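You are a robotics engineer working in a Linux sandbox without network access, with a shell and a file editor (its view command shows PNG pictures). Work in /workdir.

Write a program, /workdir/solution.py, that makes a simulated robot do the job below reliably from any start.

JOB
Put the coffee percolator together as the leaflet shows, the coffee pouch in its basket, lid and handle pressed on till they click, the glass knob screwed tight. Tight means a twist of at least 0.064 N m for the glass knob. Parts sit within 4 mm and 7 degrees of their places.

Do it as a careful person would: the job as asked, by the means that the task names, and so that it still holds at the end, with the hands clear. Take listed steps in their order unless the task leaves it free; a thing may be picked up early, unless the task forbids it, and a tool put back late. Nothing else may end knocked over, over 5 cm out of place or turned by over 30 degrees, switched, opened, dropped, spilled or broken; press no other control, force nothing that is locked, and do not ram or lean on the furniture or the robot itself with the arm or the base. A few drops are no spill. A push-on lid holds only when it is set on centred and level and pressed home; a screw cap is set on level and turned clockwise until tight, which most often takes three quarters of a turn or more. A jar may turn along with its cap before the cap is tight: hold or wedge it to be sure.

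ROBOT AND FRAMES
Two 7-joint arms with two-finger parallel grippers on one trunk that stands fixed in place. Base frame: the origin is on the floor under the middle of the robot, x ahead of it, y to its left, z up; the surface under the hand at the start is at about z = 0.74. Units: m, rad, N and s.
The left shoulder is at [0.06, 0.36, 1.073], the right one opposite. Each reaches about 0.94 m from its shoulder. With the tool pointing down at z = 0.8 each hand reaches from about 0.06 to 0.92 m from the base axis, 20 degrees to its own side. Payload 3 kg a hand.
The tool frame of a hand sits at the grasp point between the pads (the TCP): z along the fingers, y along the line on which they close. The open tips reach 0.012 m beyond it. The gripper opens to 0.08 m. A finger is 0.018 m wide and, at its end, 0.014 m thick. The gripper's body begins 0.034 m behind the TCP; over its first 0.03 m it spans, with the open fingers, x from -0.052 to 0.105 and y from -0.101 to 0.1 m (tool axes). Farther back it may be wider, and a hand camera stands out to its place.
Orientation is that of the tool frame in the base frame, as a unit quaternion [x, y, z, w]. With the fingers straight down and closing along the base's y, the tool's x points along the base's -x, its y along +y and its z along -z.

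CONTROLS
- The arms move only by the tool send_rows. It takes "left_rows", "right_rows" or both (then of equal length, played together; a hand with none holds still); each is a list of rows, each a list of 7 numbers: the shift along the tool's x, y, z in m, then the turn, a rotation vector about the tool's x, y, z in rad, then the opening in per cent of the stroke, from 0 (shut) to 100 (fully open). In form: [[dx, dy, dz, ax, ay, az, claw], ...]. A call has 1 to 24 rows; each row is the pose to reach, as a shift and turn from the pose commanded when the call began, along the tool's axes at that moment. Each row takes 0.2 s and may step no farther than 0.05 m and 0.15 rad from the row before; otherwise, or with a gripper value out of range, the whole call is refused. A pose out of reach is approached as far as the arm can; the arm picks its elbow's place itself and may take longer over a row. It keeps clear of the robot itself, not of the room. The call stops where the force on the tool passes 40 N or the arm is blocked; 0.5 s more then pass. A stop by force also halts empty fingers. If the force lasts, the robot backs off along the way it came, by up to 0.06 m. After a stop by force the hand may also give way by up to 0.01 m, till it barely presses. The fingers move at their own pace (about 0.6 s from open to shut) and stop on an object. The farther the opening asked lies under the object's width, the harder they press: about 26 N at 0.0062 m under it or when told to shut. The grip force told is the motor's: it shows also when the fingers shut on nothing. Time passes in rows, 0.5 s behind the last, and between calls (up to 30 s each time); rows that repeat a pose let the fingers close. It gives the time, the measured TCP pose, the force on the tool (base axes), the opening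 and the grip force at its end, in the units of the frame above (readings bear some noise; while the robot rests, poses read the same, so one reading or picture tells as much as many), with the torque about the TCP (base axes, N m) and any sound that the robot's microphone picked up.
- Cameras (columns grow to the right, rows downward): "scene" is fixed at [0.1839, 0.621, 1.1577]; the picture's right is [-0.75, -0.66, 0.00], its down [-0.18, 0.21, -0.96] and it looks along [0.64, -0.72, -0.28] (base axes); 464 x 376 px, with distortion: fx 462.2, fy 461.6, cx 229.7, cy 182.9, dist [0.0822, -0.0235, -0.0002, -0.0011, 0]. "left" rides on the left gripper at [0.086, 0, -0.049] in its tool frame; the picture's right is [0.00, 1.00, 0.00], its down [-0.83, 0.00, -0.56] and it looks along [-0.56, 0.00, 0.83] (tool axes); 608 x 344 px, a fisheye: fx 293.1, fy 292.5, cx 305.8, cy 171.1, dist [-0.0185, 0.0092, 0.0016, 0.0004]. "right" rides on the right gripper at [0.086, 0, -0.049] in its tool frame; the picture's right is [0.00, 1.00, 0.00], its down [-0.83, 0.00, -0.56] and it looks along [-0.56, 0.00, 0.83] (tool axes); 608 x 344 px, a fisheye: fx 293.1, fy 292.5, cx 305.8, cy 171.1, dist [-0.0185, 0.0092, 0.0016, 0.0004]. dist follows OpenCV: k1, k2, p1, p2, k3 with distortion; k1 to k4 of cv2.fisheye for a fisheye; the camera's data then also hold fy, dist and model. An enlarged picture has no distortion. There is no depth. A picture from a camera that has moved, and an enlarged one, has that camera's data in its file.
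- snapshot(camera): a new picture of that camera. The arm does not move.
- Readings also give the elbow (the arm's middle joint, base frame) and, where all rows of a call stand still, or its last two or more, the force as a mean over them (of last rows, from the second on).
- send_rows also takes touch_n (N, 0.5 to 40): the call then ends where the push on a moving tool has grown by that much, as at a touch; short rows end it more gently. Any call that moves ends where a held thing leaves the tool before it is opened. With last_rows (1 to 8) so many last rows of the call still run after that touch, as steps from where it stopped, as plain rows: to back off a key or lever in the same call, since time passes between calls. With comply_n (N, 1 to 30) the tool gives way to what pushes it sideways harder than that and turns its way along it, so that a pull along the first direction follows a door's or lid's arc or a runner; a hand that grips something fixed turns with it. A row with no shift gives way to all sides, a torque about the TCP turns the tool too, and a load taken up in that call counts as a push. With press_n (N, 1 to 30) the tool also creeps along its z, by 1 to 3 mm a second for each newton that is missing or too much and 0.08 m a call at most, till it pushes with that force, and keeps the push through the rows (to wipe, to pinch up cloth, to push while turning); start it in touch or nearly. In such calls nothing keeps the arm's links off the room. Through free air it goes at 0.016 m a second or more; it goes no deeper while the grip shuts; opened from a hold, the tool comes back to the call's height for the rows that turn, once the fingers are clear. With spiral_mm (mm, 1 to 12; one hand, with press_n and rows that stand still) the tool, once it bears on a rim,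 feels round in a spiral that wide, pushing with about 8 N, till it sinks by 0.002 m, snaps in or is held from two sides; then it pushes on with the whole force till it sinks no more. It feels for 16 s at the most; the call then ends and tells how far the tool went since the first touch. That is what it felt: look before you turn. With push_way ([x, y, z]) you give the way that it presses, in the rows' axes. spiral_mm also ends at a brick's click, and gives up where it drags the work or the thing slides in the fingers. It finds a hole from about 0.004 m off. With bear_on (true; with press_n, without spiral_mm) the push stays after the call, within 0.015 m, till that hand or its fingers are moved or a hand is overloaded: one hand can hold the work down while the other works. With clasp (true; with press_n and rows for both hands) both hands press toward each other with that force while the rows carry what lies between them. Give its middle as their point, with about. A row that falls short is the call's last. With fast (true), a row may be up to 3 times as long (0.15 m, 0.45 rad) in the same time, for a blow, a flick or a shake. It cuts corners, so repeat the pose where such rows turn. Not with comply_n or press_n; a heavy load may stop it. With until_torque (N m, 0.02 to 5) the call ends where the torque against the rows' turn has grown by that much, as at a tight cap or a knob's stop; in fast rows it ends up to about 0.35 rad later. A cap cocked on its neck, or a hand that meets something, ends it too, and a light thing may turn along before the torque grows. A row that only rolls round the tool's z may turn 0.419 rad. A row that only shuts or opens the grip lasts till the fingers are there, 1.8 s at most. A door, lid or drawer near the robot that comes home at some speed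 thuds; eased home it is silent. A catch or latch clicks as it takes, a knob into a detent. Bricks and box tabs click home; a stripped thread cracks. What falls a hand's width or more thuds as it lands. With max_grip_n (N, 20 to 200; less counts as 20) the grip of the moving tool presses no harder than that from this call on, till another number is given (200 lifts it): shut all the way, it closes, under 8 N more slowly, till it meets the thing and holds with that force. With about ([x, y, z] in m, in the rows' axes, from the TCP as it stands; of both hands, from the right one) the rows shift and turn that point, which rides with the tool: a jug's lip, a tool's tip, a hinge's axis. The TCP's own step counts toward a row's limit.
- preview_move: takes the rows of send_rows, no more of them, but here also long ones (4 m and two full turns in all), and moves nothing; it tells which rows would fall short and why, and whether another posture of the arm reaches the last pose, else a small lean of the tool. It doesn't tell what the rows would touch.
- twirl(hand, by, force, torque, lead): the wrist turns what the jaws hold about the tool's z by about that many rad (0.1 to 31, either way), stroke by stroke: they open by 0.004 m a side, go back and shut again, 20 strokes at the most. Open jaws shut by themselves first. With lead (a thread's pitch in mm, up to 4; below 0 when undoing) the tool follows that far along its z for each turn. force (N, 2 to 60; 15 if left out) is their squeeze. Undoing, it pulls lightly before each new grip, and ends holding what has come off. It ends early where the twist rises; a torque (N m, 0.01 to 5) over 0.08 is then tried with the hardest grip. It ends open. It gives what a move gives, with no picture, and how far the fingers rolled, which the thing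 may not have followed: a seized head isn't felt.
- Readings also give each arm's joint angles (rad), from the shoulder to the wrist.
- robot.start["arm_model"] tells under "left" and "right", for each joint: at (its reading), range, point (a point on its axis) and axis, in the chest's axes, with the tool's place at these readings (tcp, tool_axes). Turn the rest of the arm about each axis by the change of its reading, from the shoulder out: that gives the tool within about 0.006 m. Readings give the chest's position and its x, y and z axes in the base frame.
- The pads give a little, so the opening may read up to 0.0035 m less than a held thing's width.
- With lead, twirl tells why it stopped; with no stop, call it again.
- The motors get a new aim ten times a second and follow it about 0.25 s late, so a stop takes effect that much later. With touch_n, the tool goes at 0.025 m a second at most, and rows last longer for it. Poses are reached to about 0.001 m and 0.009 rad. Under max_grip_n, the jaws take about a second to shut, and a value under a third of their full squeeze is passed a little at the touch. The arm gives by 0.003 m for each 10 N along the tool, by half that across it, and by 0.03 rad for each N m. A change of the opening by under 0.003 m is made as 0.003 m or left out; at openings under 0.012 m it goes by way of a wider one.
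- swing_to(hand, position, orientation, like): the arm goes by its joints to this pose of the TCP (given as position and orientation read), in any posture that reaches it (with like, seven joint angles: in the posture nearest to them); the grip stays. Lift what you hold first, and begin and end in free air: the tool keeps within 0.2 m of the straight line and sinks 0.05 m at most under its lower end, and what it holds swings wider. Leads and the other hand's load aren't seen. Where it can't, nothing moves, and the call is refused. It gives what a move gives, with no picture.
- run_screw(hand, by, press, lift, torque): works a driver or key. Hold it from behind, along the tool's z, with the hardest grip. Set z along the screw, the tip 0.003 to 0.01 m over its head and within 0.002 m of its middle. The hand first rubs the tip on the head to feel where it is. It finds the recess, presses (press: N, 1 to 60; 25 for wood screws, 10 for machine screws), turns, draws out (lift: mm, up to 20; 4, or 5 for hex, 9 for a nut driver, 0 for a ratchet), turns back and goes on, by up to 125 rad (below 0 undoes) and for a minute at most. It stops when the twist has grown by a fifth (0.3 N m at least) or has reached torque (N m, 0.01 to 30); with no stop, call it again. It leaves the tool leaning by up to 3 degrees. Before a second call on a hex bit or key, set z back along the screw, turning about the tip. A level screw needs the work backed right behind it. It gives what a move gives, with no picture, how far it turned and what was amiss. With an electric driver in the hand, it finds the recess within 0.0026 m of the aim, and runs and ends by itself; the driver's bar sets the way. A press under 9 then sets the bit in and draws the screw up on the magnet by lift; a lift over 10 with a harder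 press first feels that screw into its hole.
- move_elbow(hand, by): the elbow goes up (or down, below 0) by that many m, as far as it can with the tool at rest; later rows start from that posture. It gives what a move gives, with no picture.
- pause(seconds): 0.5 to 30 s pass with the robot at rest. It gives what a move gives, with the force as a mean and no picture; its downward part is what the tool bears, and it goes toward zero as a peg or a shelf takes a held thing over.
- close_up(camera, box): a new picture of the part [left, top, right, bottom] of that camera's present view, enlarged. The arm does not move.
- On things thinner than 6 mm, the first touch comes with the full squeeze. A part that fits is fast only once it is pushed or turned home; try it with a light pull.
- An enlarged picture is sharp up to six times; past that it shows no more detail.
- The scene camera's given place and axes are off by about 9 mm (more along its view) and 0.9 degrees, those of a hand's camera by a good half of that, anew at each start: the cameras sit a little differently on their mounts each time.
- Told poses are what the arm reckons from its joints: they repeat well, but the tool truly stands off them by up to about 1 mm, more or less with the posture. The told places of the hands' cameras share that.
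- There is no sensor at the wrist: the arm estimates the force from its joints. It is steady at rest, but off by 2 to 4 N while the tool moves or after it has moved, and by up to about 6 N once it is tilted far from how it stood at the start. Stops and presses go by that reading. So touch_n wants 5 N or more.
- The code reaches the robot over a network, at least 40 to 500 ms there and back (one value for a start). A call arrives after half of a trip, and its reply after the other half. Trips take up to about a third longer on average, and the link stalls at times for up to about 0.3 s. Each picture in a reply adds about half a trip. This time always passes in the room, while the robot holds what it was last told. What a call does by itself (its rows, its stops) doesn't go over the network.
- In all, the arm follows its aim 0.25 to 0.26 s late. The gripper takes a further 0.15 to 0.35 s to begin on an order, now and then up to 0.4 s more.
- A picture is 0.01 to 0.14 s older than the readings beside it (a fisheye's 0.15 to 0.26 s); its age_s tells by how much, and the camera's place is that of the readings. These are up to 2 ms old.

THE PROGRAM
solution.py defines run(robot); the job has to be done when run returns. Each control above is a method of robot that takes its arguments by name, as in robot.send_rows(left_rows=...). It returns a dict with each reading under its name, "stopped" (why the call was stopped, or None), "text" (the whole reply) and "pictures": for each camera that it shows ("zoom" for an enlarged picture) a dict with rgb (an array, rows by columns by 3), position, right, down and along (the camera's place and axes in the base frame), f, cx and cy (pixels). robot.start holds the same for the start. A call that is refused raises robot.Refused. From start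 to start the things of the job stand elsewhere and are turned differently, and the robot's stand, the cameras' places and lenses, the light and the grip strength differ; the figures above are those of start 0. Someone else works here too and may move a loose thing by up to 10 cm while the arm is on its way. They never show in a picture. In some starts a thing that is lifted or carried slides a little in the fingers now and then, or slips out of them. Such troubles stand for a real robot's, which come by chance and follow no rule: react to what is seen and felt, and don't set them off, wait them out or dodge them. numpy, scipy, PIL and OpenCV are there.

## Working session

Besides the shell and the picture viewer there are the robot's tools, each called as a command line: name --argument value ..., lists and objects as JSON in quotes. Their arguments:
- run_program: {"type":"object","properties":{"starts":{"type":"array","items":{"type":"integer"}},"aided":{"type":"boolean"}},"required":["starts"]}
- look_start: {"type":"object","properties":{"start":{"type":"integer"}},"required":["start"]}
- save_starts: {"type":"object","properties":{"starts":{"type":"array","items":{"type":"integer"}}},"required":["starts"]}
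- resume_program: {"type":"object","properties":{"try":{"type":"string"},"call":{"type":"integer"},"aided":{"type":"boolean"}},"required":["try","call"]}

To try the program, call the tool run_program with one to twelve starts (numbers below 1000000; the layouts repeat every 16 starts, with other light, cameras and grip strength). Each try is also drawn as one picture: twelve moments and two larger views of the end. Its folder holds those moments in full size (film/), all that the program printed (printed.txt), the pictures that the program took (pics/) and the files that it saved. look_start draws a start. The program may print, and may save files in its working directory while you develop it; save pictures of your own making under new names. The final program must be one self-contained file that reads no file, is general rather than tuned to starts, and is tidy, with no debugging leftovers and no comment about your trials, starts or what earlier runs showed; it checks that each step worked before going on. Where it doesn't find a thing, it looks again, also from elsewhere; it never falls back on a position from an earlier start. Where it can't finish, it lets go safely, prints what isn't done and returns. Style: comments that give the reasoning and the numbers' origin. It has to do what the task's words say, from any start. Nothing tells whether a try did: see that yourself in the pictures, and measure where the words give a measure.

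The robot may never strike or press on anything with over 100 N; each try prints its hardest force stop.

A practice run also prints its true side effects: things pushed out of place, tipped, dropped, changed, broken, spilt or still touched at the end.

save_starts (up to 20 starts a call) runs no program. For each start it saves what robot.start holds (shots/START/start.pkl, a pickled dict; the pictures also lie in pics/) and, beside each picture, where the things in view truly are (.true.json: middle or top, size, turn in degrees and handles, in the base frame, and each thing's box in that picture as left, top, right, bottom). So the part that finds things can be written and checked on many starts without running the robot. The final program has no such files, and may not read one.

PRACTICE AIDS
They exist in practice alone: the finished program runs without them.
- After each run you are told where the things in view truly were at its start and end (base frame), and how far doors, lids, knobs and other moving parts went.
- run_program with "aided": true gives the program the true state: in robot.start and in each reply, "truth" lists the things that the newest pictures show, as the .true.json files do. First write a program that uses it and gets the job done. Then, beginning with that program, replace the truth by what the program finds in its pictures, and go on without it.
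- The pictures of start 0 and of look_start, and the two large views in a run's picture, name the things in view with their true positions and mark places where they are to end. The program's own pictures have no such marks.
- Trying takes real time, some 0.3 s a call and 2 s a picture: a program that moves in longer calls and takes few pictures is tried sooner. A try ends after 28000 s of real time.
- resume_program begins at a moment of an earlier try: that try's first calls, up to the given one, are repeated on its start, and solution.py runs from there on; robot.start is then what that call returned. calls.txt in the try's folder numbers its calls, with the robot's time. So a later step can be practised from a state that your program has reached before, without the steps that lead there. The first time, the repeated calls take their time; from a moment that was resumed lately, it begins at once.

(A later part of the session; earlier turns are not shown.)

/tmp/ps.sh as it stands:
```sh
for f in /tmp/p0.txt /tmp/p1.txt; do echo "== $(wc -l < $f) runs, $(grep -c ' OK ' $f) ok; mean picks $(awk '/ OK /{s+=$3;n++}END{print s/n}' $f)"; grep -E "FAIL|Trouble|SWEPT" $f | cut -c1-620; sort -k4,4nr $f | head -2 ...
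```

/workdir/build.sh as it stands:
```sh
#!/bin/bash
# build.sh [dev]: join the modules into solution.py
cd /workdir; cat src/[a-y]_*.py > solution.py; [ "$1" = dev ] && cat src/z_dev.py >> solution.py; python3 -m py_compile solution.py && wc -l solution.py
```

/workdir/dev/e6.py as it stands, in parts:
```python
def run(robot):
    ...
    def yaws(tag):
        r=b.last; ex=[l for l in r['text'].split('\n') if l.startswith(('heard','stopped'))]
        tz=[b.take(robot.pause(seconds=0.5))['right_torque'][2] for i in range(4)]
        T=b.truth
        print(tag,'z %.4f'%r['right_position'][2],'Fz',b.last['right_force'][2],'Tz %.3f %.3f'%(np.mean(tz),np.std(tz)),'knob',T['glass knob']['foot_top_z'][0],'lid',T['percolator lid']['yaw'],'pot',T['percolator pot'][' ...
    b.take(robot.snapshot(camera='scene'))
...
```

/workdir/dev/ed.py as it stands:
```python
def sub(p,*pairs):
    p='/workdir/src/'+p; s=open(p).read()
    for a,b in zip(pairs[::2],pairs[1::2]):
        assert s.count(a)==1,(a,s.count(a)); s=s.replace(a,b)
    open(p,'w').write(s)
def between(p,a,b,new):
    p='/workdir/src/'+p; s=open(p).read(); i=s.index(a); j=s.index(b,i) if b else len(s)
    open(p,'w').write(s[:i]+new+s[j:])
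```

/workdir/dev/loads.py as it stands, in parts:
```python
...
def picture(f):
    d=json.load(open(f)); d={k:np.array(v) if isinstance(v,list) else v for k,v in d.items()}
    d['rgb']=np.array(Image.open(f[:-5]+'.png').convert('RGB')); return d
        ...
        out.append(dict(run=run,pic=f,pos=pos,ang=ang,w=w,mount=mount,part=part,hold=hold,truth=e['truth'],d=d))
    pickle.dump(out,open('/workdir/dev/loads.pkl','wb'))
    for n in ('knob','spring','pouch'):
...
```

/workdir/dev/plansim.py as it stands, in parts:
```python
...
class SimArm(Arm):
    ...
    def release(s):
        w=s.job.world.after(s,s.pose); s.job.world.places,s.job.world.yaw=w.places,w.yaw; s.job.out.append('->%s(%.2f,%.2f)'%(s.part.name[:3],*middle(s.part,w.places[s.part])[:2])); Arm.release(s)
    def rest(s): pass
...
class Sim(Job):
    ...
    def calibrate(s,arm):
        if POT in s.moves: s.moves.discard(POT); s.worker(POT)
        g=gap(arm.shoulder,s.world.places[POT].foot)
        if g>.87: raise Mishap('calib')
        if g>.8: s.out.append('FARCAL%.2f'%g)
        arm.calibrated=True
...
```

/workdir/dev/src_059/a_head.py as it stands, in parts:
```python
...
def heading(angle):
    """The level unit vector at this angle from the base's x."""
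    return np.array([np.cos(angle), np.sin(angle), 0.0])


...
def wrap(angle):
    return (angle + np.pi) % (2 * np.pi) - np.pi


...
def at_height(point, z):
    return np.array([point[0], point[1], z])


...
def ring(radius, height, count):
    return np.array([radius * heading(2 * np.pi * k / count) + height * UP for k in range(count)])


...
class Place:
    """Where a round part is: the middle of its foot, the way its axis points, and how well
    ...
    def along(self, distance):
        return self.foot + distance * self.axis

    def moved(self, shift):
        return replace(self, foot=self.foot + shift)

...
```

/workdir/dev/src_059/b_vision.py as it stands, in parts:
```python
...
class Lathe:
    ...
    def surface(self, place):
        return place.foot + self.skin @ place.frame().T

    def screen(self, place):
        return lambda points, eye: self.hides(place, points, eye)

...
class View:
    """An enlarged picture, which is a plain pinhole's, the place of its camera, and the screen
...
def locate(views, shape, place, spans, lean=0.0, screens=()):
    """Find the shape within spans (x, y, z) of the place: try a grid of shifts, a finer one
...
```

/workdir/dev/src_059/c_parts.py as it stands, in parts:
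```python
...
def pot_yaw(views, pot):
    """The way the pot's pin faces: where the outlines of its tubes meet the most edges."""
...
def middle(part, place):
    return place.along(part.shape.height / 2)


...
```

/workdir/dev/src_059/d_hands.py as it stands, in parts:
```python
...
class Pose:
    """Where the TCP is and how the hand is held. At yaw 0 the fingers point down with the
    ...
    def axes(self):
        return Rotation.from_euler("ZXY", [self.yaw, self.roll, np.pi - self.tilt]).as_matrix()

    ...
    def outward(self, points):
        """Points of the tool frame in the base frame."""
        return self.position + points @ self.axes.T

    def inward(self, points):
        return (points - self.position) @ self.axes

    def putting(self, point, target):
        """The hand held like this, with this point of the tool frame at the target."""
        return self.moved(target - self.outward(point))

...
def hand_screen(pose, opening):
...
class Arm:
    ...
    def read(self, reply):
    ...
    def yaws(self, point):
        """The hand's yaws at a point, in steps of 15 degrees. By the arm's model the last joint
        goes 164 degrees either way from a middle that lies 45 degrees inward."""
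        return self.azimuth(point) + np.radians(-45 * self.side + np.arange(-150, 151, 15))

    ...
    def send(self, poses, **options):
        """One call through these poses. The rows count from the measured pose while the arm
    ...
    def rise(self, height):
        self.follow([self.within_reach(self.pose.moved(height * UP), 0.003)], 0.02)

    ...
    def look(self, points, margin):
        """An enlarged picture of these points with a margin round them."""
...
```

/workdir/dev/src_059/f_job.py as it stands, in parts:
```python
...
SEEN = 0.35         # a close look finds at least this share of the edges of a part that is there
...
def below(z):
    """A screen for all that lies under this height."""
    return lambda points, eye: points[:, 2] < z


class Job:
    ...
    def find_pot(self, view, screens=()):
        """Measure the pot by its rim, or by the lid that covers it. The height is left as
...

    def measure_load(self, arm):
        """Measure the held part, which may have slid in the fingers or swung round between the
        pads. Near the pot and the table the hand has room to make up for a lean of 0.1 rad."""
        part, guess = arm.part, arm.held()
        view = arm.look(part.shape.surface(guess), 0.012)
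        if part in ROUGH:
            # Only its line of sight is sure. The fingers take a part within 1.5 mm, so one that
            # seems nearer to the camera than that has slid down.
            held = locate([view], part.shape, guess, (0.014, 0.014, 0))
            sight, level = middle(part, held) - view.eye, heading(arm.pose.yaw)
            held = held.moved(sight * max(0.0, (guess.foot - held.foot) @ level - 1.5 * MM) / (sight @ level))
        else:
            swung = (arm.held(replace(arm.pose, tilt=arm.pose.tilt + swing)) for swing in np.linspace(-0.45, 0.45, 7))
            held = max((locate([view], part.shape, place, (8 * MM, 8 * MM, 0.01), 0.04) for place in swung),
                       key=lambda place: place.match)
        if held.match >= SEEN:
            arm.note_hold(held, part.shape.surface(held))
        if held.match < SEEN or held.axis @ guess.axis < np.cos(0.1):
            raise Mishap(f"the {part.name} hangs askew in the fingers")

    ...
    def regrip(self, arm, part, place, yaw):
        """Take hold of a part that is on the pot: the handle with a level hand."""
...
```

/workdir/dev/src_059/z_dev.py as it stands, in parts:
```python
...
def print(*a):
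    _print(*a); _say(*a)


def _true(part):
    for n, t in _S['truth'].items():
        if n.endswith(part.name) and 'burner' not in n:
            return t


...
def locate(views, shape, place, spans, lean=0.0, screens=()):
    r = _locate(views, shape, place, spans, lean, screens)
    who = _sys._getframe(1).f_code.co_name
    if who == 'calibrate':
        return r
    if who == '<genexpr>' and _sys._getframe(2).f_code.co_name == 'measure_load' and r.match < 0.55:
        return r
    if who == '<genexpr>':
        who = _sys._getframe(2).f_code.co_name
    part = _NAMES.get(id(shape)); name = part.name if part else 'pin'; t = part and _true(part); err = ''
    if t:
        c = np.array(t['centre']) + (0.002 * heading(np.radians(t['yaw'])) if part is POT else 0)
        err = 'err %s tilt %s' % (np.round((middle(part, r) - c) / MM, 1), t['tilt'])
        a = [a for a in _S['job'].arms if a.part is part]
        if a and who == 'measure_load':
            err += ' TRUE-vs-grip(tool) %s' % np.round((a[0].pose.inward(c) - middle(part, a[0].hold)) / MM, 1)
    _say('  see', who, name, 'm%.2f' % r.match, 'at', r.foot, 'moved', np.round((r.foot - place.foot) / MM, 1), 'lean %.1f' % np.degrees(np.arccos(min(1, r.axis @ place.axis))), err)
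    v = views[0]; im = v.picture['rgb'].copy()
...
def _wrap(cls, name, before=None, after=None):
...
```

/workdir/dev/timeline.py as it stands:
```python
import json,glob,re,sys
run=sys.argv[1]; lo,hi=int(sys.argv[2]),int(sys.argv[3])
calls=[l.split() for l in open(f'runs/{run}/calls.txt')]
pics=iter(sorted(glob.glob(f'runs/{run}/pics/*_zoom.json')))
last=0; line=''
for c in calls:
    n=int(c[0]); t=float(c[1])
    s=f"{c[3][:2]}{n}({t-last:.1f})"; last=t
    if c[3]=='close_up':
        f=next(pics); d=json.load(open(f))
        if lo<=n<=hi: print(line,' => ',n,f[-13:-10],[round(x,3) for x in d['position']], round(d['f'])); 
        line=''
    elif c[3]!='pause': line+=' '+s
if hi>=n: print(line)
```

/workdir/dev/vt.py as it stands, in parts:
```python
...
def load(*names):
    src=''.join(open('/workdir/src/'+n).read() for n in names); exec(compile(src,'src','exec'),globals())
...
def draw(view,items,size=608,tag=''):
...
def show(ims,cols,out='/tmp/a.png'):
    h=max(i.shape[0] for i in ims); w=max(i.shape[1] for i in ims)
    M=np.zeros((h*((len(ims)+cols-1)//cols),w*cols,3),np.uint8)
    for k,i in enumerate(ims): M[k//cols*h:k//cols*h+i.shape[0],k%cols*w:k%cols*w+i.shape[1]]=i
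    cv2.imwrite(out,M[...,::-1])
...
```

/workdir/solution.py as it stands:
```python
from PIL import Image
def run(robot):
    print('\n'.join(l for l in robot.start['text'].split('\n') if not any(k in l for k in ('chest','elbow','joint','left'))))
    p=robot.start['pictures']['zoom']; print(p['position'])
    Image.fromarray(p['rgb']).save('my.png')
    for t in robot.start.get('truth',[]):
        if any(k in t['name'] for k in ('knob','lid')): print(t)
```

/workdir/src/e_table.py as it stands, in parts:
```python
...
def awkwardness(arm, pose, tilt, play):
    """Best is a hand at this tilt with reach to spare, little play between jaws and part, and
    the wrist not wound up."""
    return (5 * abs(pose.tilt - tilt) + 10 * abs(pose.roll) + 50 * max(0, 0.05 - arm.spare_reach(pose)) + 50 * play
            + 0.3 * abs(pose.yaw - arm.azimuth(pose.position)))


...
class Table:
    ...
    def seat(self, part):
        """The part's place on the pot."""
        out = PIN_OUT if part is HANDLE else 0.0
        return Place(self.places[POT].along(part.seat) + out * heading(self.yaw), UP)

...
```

```bash
cd /workdir && cat > /tmp/t2.py <<'E'
__name__='m'
exec(open('/workdir/dev/loads.py').read())
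O=pickle.load(open('/workdir/dev/loads.pkl','rb')); P={p.name:p for p in STEPS}
def old(view,part,guess,pose):
    held = locate([view], part.shape, guess, (0.014, 0.014, 0))
    sight, level = middle(part, held) - view.eye, heading(pose.yaw)
    return held.moved(sight * max(0.0, (guess.foot - held.foot) @ level - 1.5 * MM) / (sight @ level))
def new(view,part,guess,pose):
    return max((locate([view], part.shape, guess.moved(-slide*UP), (1.5*MM,1.5*MM,0)) for slide in np.arange(0,.0151,.0015)),key=lambda p:p.match+ 2*p.foot[2])
def twice(view,part,guess,pose):
    h=old(view,part,guess,pose)
    return old(view,part,replace(guess,foot=at_height(guess.foot,h.foot[2])),pose)
pic=picture('/workdir/runs/059_start311/pics/457_zoom.json')
A=np.array([pic[k] for k in('right','down','along')]); R=A.T@CAMERA_AXES; yaw,roll,pitch=Rotation.from_matrix(R).as_euler('ZXY')
pose=Pose(pic['position']-R@CAMERA,yaw,wrap(np.pi-pitch),roll); v=View(pic,np.zeros(6),hand_screen(pose,.0307)); g=Place(pose.outward(np.array([0,0,.021])),UP)
ims=[]
for f in(old,twice,new):
    h=f(v,KNOB,g,pose); print(f.__name__,np.round(pose.inward(h.foot)*1e3,1),round(h.match,2)); ims.append(draw(v,[(KNOB.shape,h)],400,f.__name__))
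show(ims,3)
for n in('knob','pouch','spring'):
    E=[]
    for o in [o for o in O if o['part']==n]:
        big=np.abs(o['d']).max()>2.6
        if not big and len(E)>24: continue
        pose=Pose(o['pos'],*o['ang']); v=View(picture(o['pic']),o['mount'],hand_screen(pose,o['w'])); g=Place(pose.outward(o['hold'][0]),pose.axes@o['hold'][1])
        r=[f(v,P[n],g,pose) for f in(old,twice,new)]; e=[(pose.inward(middle(P[n],h))-pose.inward(np.array(o['truth']['centre'])))*1e3 for h in r]; E.append(e)
        if big: print(n,np.round(o['d'],1),*['%s m%.2f'%(np.round(x,1),h.match) for x,h in zip(e,r)])
    E=np.array(E); print(n,'rms',np.round(np.sqrt((E**2).mean(0)),2).tolist(),'max',np.round(np.abs(E).max(0),1).tolist())
E
python3 /tmp/t2.py
```

```text
old [ 1.5 -0.3 25.3] 0.8
twice [ 1.5 -0.2 26.9] 0.63
new [ 3.6 -0.5 25.5] 0.61
knob [-0.6 -0.1  8.8] [ 2.1 -0.6 -4.5] m0.73 [ 2.1  2.2 -3. ] m0.76 [ 1.3  1.4 -1.3] m0.99
knob [ 0.  -1.8  3.5] [ 1.5  3.1 -2.4] m0.65 [ 1.5  2.9 -1.8] m0.87 [-0.3  2.7 -0.5] m0.94
knob [ 0.3 -0.7  2.9] [ 1.2  1.7 -1.4] m0.86 [ 1.2  1.2 -1.3] m0.96 [ 1.5  1.1 -1.4] m0.95
knob [1.1 1.  3.8] [ 0.4 -2.2 -2.2] m0.62 [ 0.4 -1.1 -1.8] m0.82 [ 1.2 -1.1 -2.3] m0.81
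knob [-1.1  1.   2.8] [ 2.6 -0.3 -2.4] m0.74 [ 2.6  0.7 -2. ] m0.72 [-0.1 -0.5  0.2] m0.95
knob [0.4 0.5 3.7] [ 1.1 -1.9 -0. ] m0.74 [ 1.1 -0.   0.7] m0.97 [ 3.1  0.  -0.7] m0.99
knob rms [[1.03, 1.03, 1.21], [1.03, 0.93, 0.93], [1.07, 0.85, 0.7]] max [[2.6, 3.1, 4.5], [2.6, 2.9, 3.0], [3.1, 2.7, 2.3]]
pouch [-0.  -0.1  4.1] [ 1.5 -4.3 -0.7] m0.58 [ 0.4  0.7 -0.8] m0.73 [ 1.   0.7 -1.1] m0.71
pouch [-0.6 -0.9  3.6] [ 2.1  4.5 -0.8] m0.45 [ 0.5 -1.6 -0.8] m0.60 [-3.  -0.1  0.9] m0.64
pouch rms [[1.0, 1.89, 0.42], [0.88, 1.49, 0.42], [2.13, 0.85, 0.99]] max [[2.1, 4.5, 0.8], [1.7, 2.8, 0.8], [3.9, 1.8, 1.9]]
spring [ 2.7  0.5 -0.5] [-1.4 -0.5  0.5] m0.91 [-1.4 -0.5  0.5] m0.91 [-2.2 -0.9  0.5] m0.91
spring rms [[1.29, 0.75, 0.77], [1.28, 0.75, 0.77], [1.82, 0.68, 1.37]] max [[2.8, 2.0, 1.3], [2.8, 2.0, 1.3], [3.3, 2.1, 2.8]]
```

View /tmp/a.png

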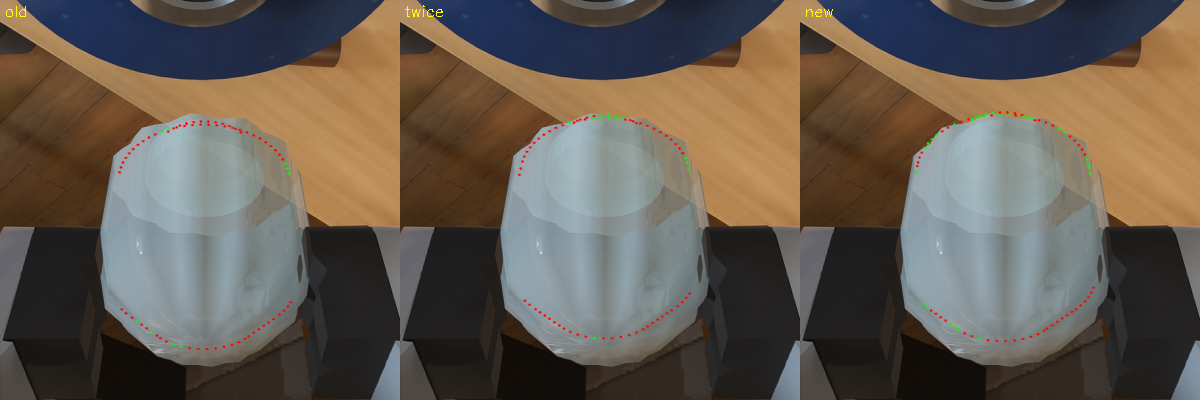

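```bash
cd /workdir && python3 dev/timeline.py 059_start311 1 110 | sed 's/.*=> //' | head -32 | tr '\n' ';'
```

```text
 9 011 [0.599, 0.27, 1.157] 386; 12 015 [0.599, 0.041, 1.158] 386; 18 023 [0.6, -0.191, 1.157] 386; 21 027 [0.598, -0.42, 1.157] 386; 24 031 [0.677, -0.08, 1.088] 885; 27 035 [0.717, -0.193, 1.087] 868; 30 038 [0.697, -0.136, 0.997] 570; 33 042 [0.797, -0.222, 1.027] 784; 36 046 [0.864, -0.107, 0.997] 582; 39 050 [0.872, -0.115, 1.087] 913; 42 054 [0.792, -0.193, 1.088] 912; 46 059 [0.702, -0.159, 0.986] 465; 63 080 [0.663, 0.067, 1.088] 872; 66 084 [0.6, -0.035, 1.087] 877; 69 087 [0.631, 0.014, 0.997] 580; 72 091 [0.748, 0.08, 1.028] 788; 75 094 [0.79, -0.047, 0.998] 574; 78 098 [0.804, -0.044, 1.088] 950; 81 101 [0.736, 0.051, 1.089] 902; 85 106 [0.599, 0.27, 1.158] 386; 88 109 [0.599, 0.04, 1.157] 386; 94 116 [0.599, -0.191, 1.157] 386; 97 120 [0.6, -0.42, 1.158] 386; 102 126 [0.548, 0.381, 1.158] 386; 105 129 [0.549, 0.151, 1.158] 386; 110 136 [0.55, -0.081, 1.157] 386;
```

```bash
cd /workdir && cat > /tmp/t2.py <<'E'
__name__='m'
exec(open('/workdir/dev/loads.py').read())
O=pickle.load(open('/workdir/dev/loads.pkl','rb')); P={p.name:p for p in STEPS}
def rule(view,part,guess,pose,held):
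    sight, level = middle(part, held) - view.eye, heading(pose.yaw)
    held=held.moved(sight*(guess.foot[2]-held.foot[2])/sight[2]); sight=middle(part, held) - view.eye
    return held.moved(sight * max(0.0, (guess.foot - held.foot) @ level - 1.5 * MM) / (sight @ level))
def old(view,part,guess,pose):
    return rule(view,part,guess,pose,locate([view], part.shape, guess, (0.014, 0.014, 0)))
def best(view,part,guess,pose):
    return max((locate([view], part.shape, guess.moved(-slide*UP), (3*MM,3*MM,0)) for slide in np.arange(0,.0151,.003)),key=lambda p:p.match)
def both(view,part,guess,pose):
    return rule(view,part,guess,pose,best(view,part,guess,pose))
def thrice(view,part,guess,pose):
    h=guess
    for _ in range(3): h=old(view,part,replace(guess,foot=at_height(guess.foot,h.foot[2])),pose)
    return h
def pv(n,mount,w):
    pic=picture('/workdir/runs/059_start311/pics/%03d_zoom.json'%n)
    A=np.array([pic[k] for k in('right','down','along')]); R=A.T@CAMERA_AXES; yaw,roll,pitch=Rotation.from_matrix(R).as_euler('ZXY')
    pose=Pose(pic['position']-R@CAMERA,yaw,wrap(np.pi-pitch),roll); return pose,View(pic,mount,hand_screen(pose,w))
mount,pot,miss=calibrate([pv(n,np.zeros(6),.08)[1] for n in(31,35,38,42,46,50,54)],POT.shape,Place(np.array([.782,-.105,TABLE]),UP),[below(TABLE+POT.grip)]); print(mount*1e3,miss)
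pose,v=pv(457,mount,.0307); g=Place(pose.outward(np.array([0,0,.021])),UP)
ims=[]; F=(old,thrice,best,both)
for f in F:
    h=f(v,KNOB,g,pose); print(f.__name__,np.round(pose.inward(h.foot)*1e3,1),round(h.match,2)); ims.append(draw(v,[(KNOB.shape,h)],320,f.__name__))
show(ims,4)
for n in('knob','pouch','spring'):
    E=[]
    for o in [o for o in O if o['part']==n]:
        big=np.abs(o['d']).max()>2.6
        if not big and len(E)>40: continue
        pose=Pose(o['pos'],*o['ang']); v=View(picture(o['pic']),o['mount'],hand_screen(pose,o['w'])); g=Place(pose.outward(o['hold'][0]),pose.axes@o['hold'][1])
        r=[f(v,P[n],g,pose) for f in F]; e=[(pose.inward(middle(P[n],h))-pose.inward(np.array(o['truth']['centre'])))*1e3 for h in r]; E.append(e)
        if big: print(n,np.round(o['d'],1),*['%s m%.2f'%(np.round(x,1),h.match) for x,h in zip(e,r)])
    E=np.array(E); print(n,'rms',np.round(np.sqrt((E**2).mean(0)),2).tolist(),'max',np.round(np.abs(E).max(0),1).tolist())
E
python3 /tmp/t2.py
```

```text
[ -0.0494  -0.6448  11.7584 -11.9521   3.2544  -0.2665] 0.0002550942783506871
old [ 1.5 -3.9 31.9] 0.58
thrice [-0.5 -0.2 31.9] 0.66
best [ 1.  -0.1 30. ] 0.82
both [ 1.5 -0.1 29.7] 0.82
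knob [-0.6 -0.1  8.8] [ 2.1 -0.6 -4.5] m0.73 [ 2.1  2.1 -2.1] m0.77 [ 3.   1.3 -2.8] m0.87 [ 2.1  1.3 -2.1] m0.87
knob [ 0.  -1.8  3.5] [ 1.5  3.1 -2.4] m0.65 [ 1.5  2.8 -1.7] m0.92 [-0.3  2.7 -0.5] m0.95 [ 1.5  2.7 -1.6] m0.95
knob [ 0.3 -0.7  2.9] [ 1.2  1.7 -1.4] m0.86 [ 1.2  1.1 -1.2] m0.96 [-0.3  1.   0.1] m0.89 [ 1.2  1.  -1. ] m0.89
knob [1.1 1.  3.8] [ 0.4 -2.2 -2.2] m0.62 [ 0.4 -1.  -1.8] m0.84 [-0.9 -1.1 -0.8] m0.85 [ 0.4 -1.1 -1.6] m0.85
knob [-1.1  1.   2.8] [ 2.6 -0.3 -2.4] m0.74 [ 2.6  0.7 -1.9] m0.78 [-0.1 -0.5  0.2] m0.95 [ 2.6 -0.4 -1.5] m0.95
knob [0.4 0.5 3.7] [ 1.1 -1.9 -0. ] m0.74 [ 1.1 -0.1  0.8] m0.97 [ 3.1  0.  -0.7] m0.98 [1.1 0.  0.7] m0.98
knob rms [[0.98, 0.95, 1.06], [0.98, 0.82, 0.76], [0.97, 0.76, 0.59], [1.0, 0.76, 0.69]] max [[2.6, 3.1, 4.5], [2.6, 2.8, 2.1], [3.1, 2.7, 2.8], [2.6, 2.7, 2.1]]
pouch [-0.  -0.1  4.1] [ 1.5 -4.3 -0.7] m0.58 [ 0.4  0.7 -0.8] m0.73 [ 1.   0.7 -1.1] m0.70 [ 1.5  0.7 -1.4] m0.70
pouch [-0.6 -0.9  3.6] [ 2.1  4.5 -0.8] m0.45 [ 0.5 -1.6 -0.8] m0.60 [ 0.2 -1.6 -0.6] m0.61 [ 2.1 -1.7 -1.7] m0.61
pouch rms [[1.81, 1.58, 0.39], [1.77, 1.28, 0.39], [4.0, 1.04, 1.93], [1.17, 1.0, 0.5]] max [[9.7, 4.5, 0.8], [9.7, 2.8, 0.8], [7.4, 2.5, 3.4], [2.3, 2.5, 1.7]]
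spring [ 2.7  0.5 -0.5] [-1.4 -0.5  0.5] m0.91 [-1.4 -0.5  0.5] m0.91 [-5.5 -0.   3.5] m0.91 [-1.2 -0.   1.1] m0.91
spring rms [[1.39, 0.71, 0.75], [1.39, 0.71, 0.75], [2.88, 0.67, 2.08], [1.29, 0.67, 0.79]] max [[3.0, 2.0, 1.3], [3.0, 2.0, 1.3], [5.7, 2.1, 3.9], [3.0, 2.1, 1.3]]
```

View /tmp/a.png

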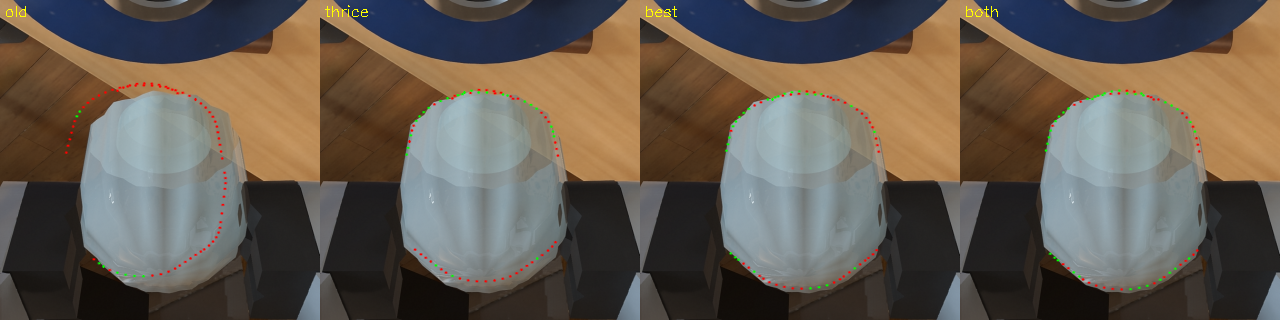

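```bash
cd /workdir && python3 - <<'E'
exec(open('dev/ed.py').read())
between('f_job.py',"        if part in ROUGH:\n            # Only its line","        if held.match >= SEEN:",'''        if part in ROUGH:
            tries = [locate([view], part.shape, guess.moved(-slide * UP), (3 * MM, 3 * MM, 0))
                     for slide in np.linspace(0, 0.015, 6)]
        else:
            tries = [locate([view], part.shape, arm.held(replace(arm.pose, tilt=arm.pose.tilt + swing)),
                            (8 * MM, 8 * MM, 0.01), 0.04) for swing in np.linspace(-0.45, 0.45, 7)]
        held = max(tries, key=lambda place: place.match)
        if part in ROUGH:
            # Only its line of sight is sure. The fingers take a part within 1.5 mm, so it has slid
            # down that line only if it would else be nearer to the camera than that.
            sight, level, back = middle(part, held) - view.eye, heading(arm.pose.yaw), guess.foot - held.foot
            held = held.moved(sight * max(back[2] / sight[2], (back @ level - 1.5 * MM) / (sight @ level)))
''')
sub('z_dev.py',"""    if who == '<genexpr>' and _sys._getframe(2).f_code.co_name == 'measure_load' and r.match < 0.55:
        return r
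    if who == '<genexpr>':
        who = _sys._getframe(2).f_code.co_name
""","""    if who in ('<genexpr>', '<listcomp>'):
        who = _sys._getframe(2).f_code.co_name
    if who == 'measure_load' and r.match < 0.6:
        return r
""")
E
cat >> src/z_dev.py <<'E'
E
grep -n "measure_load" src/z_dev.py; sed -n '/^_wrap(Job, .lower/,$p' src/z_dev.py
cat > /tmp/t3.py <<'E'
src=open('/tmp/t2.py').read(); exec(src[:src.index('mount,pot,miss')])
mr,_,_=calibrate([pv(n,np.zeros(6),.08)[1] for n in(31,35,38,42,46,50,54)],POT.shape,Place(np.array([.782,-.105,TABLE]),UP),[below(TABLE+POT.grip)])
ml,_,m=calibrate([pv(n,np.zeros(6),.08)[1] for n in(80,84,87,91,94,98,101)],POT.shape,Place(np.array([.707,-.03,TABLE]),UP),[below(TABLE+POT.grip)])
print(m)
d='/workdir/runs/059_start311/'
open(d+'dev.txt','w').write('[1 0s] calibrated right %s\n[2 0s] calibrated left %s\n'%(np.round(mr*1e3,2),np.round(ml*1e3,2))+''.join('[3 0s] seated %s True\n'%p.name for p in STEPS[:7]))
pickle.dump([dict(call=1,pot=np.array([.708,-.031,TABLE]),yaw=np.radians(98.))],open(d+'log.pkl','wb'))
E
python3 /tmp/t3.py; cat runs/059_start311/dev.txt | head -2
```

```text
66:    if who == 'measure_load' and r.match < 0.6:
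73:        if a and who == 'measure_load':
_wrap(Job, 'lower', after=lambda s, r, arm, seat, entry, end, *a: _say('lowered: left %.1f (entry %.1f end %.1f)' % (r * 1e3, entry * 1e3, end * 1e3), 'xy off', np.round((arm.held().foot - seat)[:2] * 1e3, 2), 'hold', np.round(arm.hold.foot * 1e3, 1), np.round(arm.hold.axis, 3)))
_wrap(Job, 'is_seated', after=lambda s, r, arm, part: _say('seated', part.name, r, _true(part) and {k: _true(part)[k] for k in ('centre', 'tilt', 'foot_top_z')}))
_wrap(Arm, 'settle', before=lambda s, *a: _S.update(c0=_S['calls']), after=lambda s, r, goal, *a: _say('  settled in', _S['calls'] - _S['c0'], np.round((s.pose.position - goal.position) * 1e3, 2), np.round((s.pose.angles() - goal.angles()) * 1e3, 1)))
_calibrate, _pot_yaw = calibrate, pot_yaw


def calibrate(*a):
    r = _calibrate(*a); _S['miss'] = r[2]
    return r


def pot_yaw(*a):
    r = _pot_yaw(*a); t = _true(POT)
    _say('  pot yaw %.0f' % np.degrees(r), t and t['yaw'])
    return r


def run(robot):
    t0 = _time.time()
    try:
        _S['job'] = Job(_Proxy(robot))
        _S['job'].run()
    except Exception:
        print(_tb.format_exc()[-1500:])
    _pickle.dump(_S['log'], open('log.pkl', 'wb')); _pickle.dump(_S['surveys'], open('surveys.pkl', 'wb'))
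    _say('FINAL', *['%s %s t%s' % (p.name, _true(p)['centre'], _true(p)['tilt']) for p in (POT, *STEPS) if _true(p)])
    _say('END real %.0fs cpu %.0fs' % (_time.time() - t0, _time.process_time()))
0.00037738091773809046
[1 0s] calibrated right [ -0.05  -0.64  11.76 -11.95   3.25  -0.27]
[2 0s] calibrated left [-0.76  1.37  6.5  -5.49  3.49  0.58]
```

```bash
cd /workdir && cat > /tmp/sn.py <<'E'
arm = job.right
start = arm.yaws(table.places[POT].foot).mean()
def show(tag):
    print(tag, *['%s %s y%.0f t%s' % (n, _true(P[n])['centre'], _true(P[n])['yaw'], _true(P[n])['tilt']) for n in ('pot', 'knob')], 'rel %.0f' % np.degrees(wrap(np.radians(_true(KNOB)['yaw'] - _true(POT)['yaw']))))
for k, (sign, force) in enumerate(((1, 10), (-1, 10), (-1, 10), (-1, 20))):
    y0 = start + sign * STROKE / 2
    job.go(arm, Pose(at_height(table.places[POT].foot, OVER_POT), y0)); arm.rest()
    view = arm.look(table.places[POT].foot + ring(0.1, 0.09, 12), 0.005)
    pot = job.find_pot(view); table.yaw = pot_yaw([view], pot)
    knob = locate([arm.look(KNOB.shape.surface(table.seat(KNOB)), 0.01)], KNOB.shape, Place(pot.along(KNOB.seat + 2 * MM), UP), (0, 0, 5 * MM), screens=[LID.shape.screen(table.seat(LID))])
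    show('before %d: high %.1f m %.2f' % (k, (knob.foot[2] - pot.foot[2] - KNOB.seat) * 1e3, knob.match))
    job.regrip(arm, KNOB, knob, y0)
    axis = at_height(table.places[POT].foot, arm.pose.position[2])
    r = arm.send([replace(arm.pose, yaw=arm.pose.yaw - spin).putting(arm.pose.inward(axis), axis) for spin in np.linspace(0, sign * STROKE, 22)[1:]], press_n=force)
    print(r['right_torque'], r['right_force'], [l for l in r['text'].split('\n') if 'heard' in l or 'stop' in l])
    arm.release(); arm.rise(0.04)
arm.rest(); arm.look(table.places[POT].foot + ring(0.1, 0.09, 12), 0.005); show('end')
E
python3 dev/mkres.py 059_start311 448 /tmp/sn.py
```

```text
2007 solution.py
dict_keys(['right', 'left']) ['stem', 'spring', 'basket', 'pouch', 'plate', 'lid', 'knob']
```

resume_program --try "059_start311" --call 448 --aided true

```text
start 311: the program ran to its end; ended at 1044 s after 61 calls; force stops 0; side effects: none; picture: runs/071_start311/film.png
truly, at the start (base frame, m): percolator pot middle [0.782, -0.105, 0.809], turned -79.0 degrees; pump stem middle [0.856, 0.126, 0.811], turned -125.0 degrees; basket spring middle [0.722, 0.105, 0.749], turned 158.0 degrees; coffee basket middle [0.704, 0.195, 0.76], turned -118.0 degrees; coffee pouch middle [0.602, 0.075, 0.753], turned 88.0 degrees; spreader plate middle [0.781, -0.289, 0.748], turned -136.0 degrees; percolator lid middle [0.735, -0.471, 0.756], turned -158.0 degrees; glass knob middle [0.627, -0.324, 0.756], turned 131.0 degrees; wooden handle middle [0.624, -0.14, 0.753], turned -53.0 degrees
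truly, at the end (base frame, m): percolator pot middle [0.71, -0.03, 0.809], turned 96.0 degrees; pump stem middle [0.709, -0.029, 0.815], turned 134.0 degrees; spreader plate middle [0.708, -0.029, 0.872], turned -36.0 degrees; percolator lid middle [0.709, -0.028, 0.887], turned -56.0 degrees; glass knob middle [0.709, -0.028, 0.918], turned -72.0 degrees; wooden handle middle [0.624, -0.14, 0.753], turned -53.0 degrees; leaflet middle [0.979, -0.176, 0.873], turned -89.0 degrees; burner grate middle [0.735, 0.728, 0.965], turned 0.0 degrees; burner cap middle [0.734, 0.728, 0.954], turned 0.0 degrees
before 0: high 3.2 m 0.89 pot [0.708, -0.032, 0.809] y98 t0 knob [0.707, -0.03, 0.917] y12 t0 rel -86
[-0.28, 0.05, -0.06] [-4.4, 1.1, 11.4] []
before 1: high 1.8 m 0.97 pot [0.709, -0.03, 0.809] y96 t0 knob [0.709, -0.028, 0.916] y-125 t0 rel 139
[-0.22, -0.03, -0.13] [-5.7, 0.0, 9.0] []
before 2: high 3.2 m 0.95 pot [0.709, -0.03, 0.809] y96 t0 knob [0.709, -0.028, 0.917] y12 t0 rel -84
[-0.2, -0.08, -0.07] [-3.5, 0.4, 11.0] []
before 3: high 4.1 m 0.95 pot [0.709, -0.03, 0.809] y96 t0 knob [0.709, -0.028, 0.918] y149 t0 rel 53
[-0.15, -0.08, -0.19] [-6.9, -0.9, 19.3] []
end pot [0.71, -0.03, 0.809] y96 t0 knob [0.709, -0.028, 0.918] y-72 t0 rel -168
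```

```bash
cd /workdir && cat > /tmp/t4.py <<'E'
import glob,pickle,re,numpy as np
for d in sorted(glob.glob('/workdir/runs/0[456]*/log.pkl')):
    L=[e for e in pickle.load(open(d,'rb')) if e['who']=='screw' and e['truth']]
    if len(L)<4: continue
    txt=open(d[:-7]+'dev.txt').read()
    pots={int(c):float(y) for c,y in re.findall(r'\[(\d+) \d+s\]   pot yaw -?\d+ (-?[\d.]+)',txt)}
    rel=[e['truth']['yaw']-pots[e['call']-1] for e in L if e['call']-1 in pots]
    steps=[-((b-a+200)%360-200) for a,b in zip(rel,rel[1:])]
    print(d[14:-8],'sum %.0f'%sum(steps),[int(s) for s in steps],L[-1]['truth']['foot_top_z'][0])
E
python3 /tmp/t4.py
```

```text
040_start16 sum 475 [137, 136, 136, 66, 0] 0.897
040_start18 sum 471 [137, 138, 137, 59] 0.897
040_start22 sum 471 [137, 138, 137, 60, -1] 0.897
040_start32 sum 471 [137, 136, 137, 62, -1] 0.897
040_start38 sum 472 [138, 136, 137, 61, 0] 0.897
040_start42 sum 476 [138, 138, 137, 63] 0.897
040_start44 sum 470 [137, 137, 137, 59, 0, 0] 0.897
040_start46 sum 472 [137, 137, 135, 63, 0, 0, 0] 0.897
040_start49 sum 473 [136, 138, 136, 63] 0.897
040_start51 sum 472 [138, 136, 137, 61, 0] 0.897
040_start53 sum 474 [137, 137, 136, 64, 0, 0, 0] 0.897
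040_start55 sum 472 [137, 136, 137, 62, 0, 0, 0] 0.897
051_start56 sum 472 [138, 137, 138, 59, 0, 1, -1] 0.897
051_start57 sum 471 [137, 136, 136, 62] 0.897
051_start58 sum 473 [138, 137, 138, 60] 0.897
051_start59 sum 472 [137, 138, 138, 59] 0.897
051_start60 sum 471 [138, 137, 135, 62, 0, -1] 0.897
051_start61 sum 471 [133, 137, 136, 65, 0] 0.897
051_start62 sum 473 [136, 136, 136, 65, -1, 1, 0] 0.897
051_start63 sum 472 [137, 137, 138, 59, 1] 0.897
051_start64 sum 474 [136, 138, 137, 62, 1] 0.897
051_start65 sum 471 [137, 138, 136, 60] 0.897
051_start66 sum 471 [138, 136, 137, 60] 0.897
051_start67 sum 472 [138, 137, 138, 59, 0] 0.897
053_start207 sum 472 [137, 138, 137, 59, 1] 0.897
053_start210 sum 471 [138, 136, 138, 59] 0.897
057_start205 sum 471 [137, 135, 136, 63, 0] 0.897
057_start68 sum 471 [136, 136, 136, 63] 0.897
057_start69 sum 471 [137, 138, 138, 58, 0, 0, 0] 0.897
057_start70 sum 475 [137, 138, 134, 66, 0] 0.897
057_start71 sum 474 [137, 136, 138, 63, -1, 1, 0] 0.897
057_start72 sum 472 [138, 137, 138, 59, -1, 1, 0] 0.897
057_start73 sum 473 [137, 137, 138, 60, 1] 0.897
057_start74 sum 472 [138, 137, 138, 59] 0.897
057_start75 sum 474 [137, 136, 139, 62, 0] 0.897
057_start76 sum 472 [139, 135, 134, 64, -1, 1] 0.897
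057_start77 sum 471 [137, 137, 137, 60, 0] 0.897
057_start79 sum 473 [138, 138, 137, 61, -1] 0.897
058_start71 sum 471 [135, 138, 136, 62, 0, 0, 0] 0.897
058_start87 sum 471 [137, 138, 137, 59, 0, 0, 0] 0.897Traceback (most recent call last):
  File "/tmp/t4.py", line 3, in <module>
    L=[e for e in pickle.load(open(d,'rb')) if e['who']=='screw' and e['truth']]
                                               ~^^^^^^^
KeyError: 'who'
```

```bash
cd /workdir && rm runs/059_start311/log.pkl runs/059_start311/dev.txt; ./build.sh && python3 dev/lint.py | head -3; python3 dev/lint.py | tail -2; (python3 dev/plansim.py 32 56 random > /tmp/p0.txt 2>&1 & python3 dev/plansim.py 0 24 slip > /tmp/p1.txt 2>&1 & wait); bash /tmp/ps.sh | cut -c1-300; grep -o -h "HIT.*" /tmp/p0.txt /tmp/p1.txt; sed -n '/def measure_load/,/def is_seated/p' solution.py
```

```text
1861 solution.py
unused ['_', '__init__']
undefined []
blue {'light', 'redness'}
brown {'warmth'}
long []
== 24 runs, 24 ok; mean picks 14.0417
33 OK 14 30s pot:r0 ->pot(0.70,0.00) ste:l0 SLIP ste(0.67,0.10) ste:l0 han:r4 ->han(0.82,-0.14) MOVED spr(0.66,-0.09) pla:l*9 ->pla(0.60,-0.14) spr:r*11 ->spr(0.70,-0.14) spr:r0 bas:l1 pou:l1 pla:l1 SLIP pla(0.59,-0.14) pla:r0 MOVED lid(0.62,-0.41) lid:r0 kno:r1 han:r3
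36 OK 16 23s pot:r0 ->pot(0.61,-0.09) pot:l1 ->pot(0.75,0.12) spr:r*11 ->spr(0.69,-0.06) pot:l0 ->pot(0.61,-0.15) pla:r*8 ->pla(0.82,-0.38) ste:l0 spr:l4 bas:l0 SLIP bas(0.64,0.02) bas:r0 pou:l0 SLIP pou(0.72,0.14) pou:l0 pla:r1 MOVED lid(0.74,-0.43) lid:r0 kno:r0 han:r*8 ->han(0.65,-0.32) han:r0
== 24 runs, 24 ok; mean picks 13.2083
18 OK 14 29s pot:r1 ->pot(0.65,-0.49) spr:r*13 ->spr(0.77,-0.04) pot:r1 ->pot(0.61,-0.10) ste:l0 spr:r2 bas:l0 pou:l0 SLIP pou(0.63,-0.01) pou:l*10 ->pou(0.63,0.03) pou:l0 pla:r0 lid:r0 kno:r0 han:r0 SLIP han(0.62,-0.24)L-130 han:r1
2 OK 14 29s pot:r1 ->pot(0.65,-0.49) spr:r*13 ->spr(0.77,-0.04) pot:r1 ->pot(0.61,-0.10) ste:l0 spr:r2 bas:l0 SLIP bas(0.67,0.23) bas:l0 pou:l0 pla:r0 lid:r0 kno:r0 SLIP kno(0.67,-0.17) kno:r*11 ->kno(0.70,-0.21) kno:r1 han:r0
    def measure_load(self, arm):
        """Measure the held part, which may have slid in the fingers or swung round between the
        pads. Near the pot and the table the hand has room to make up for a lean of 0.1 rad."""
        part, guess = arm.part, arm.held()
        view = arm.look(part.shape.surface(guess), 0.012)
        if part in ROUGH:
            tries = [locate([view], part.shape, guess.moved(-slide * UP), (3 * MM, 3 * MM, 0))
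                     for slide in np.linspace(0, 0.015, 6)]
        else:
            tries = [locate([view], part.shape, arm.held(replace(arm.pose, tilt=arm.pose.tilt + swing)),
                            (8 * MM, 8 * MM, 0.01), 0.04) for swing in np.linspace(-0.45, 0.45, 7)]
        held = max(tries, key=lambda place: place.match)
        if part in ROUGH:
            # Only its line of sight is sure. The fingers take a part within 1.5 mm, so it has slid
            # down that line only if it would else be nearer to the camera than that.
            sight, level, back = middle(part, held) - view.eye, heading(arm.pose.yaw), guess.foot - held.foot
            held = held.moved(sight * max(back[2] / sight[2], (back @ level - 1.5 * MM) / (sight @ level)))
        if held.match >= SEEN:
            arm.note_hold(held, part.shape.surface(held))
        if held.match < SEEN or held.axis @ guess.axis < np.cos(0.1):
            raise Mishap(f"the {part.name} hangs askew in the fingers")

    def is_seated(self, arm, part):
```

```bash
cd /workdir && cp solution.py dev/solution_072.py && rm -rf dev/src_072 && cp -r src dev/src_072 && grep -c "development hooks" solution.py
```

```text
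0
```

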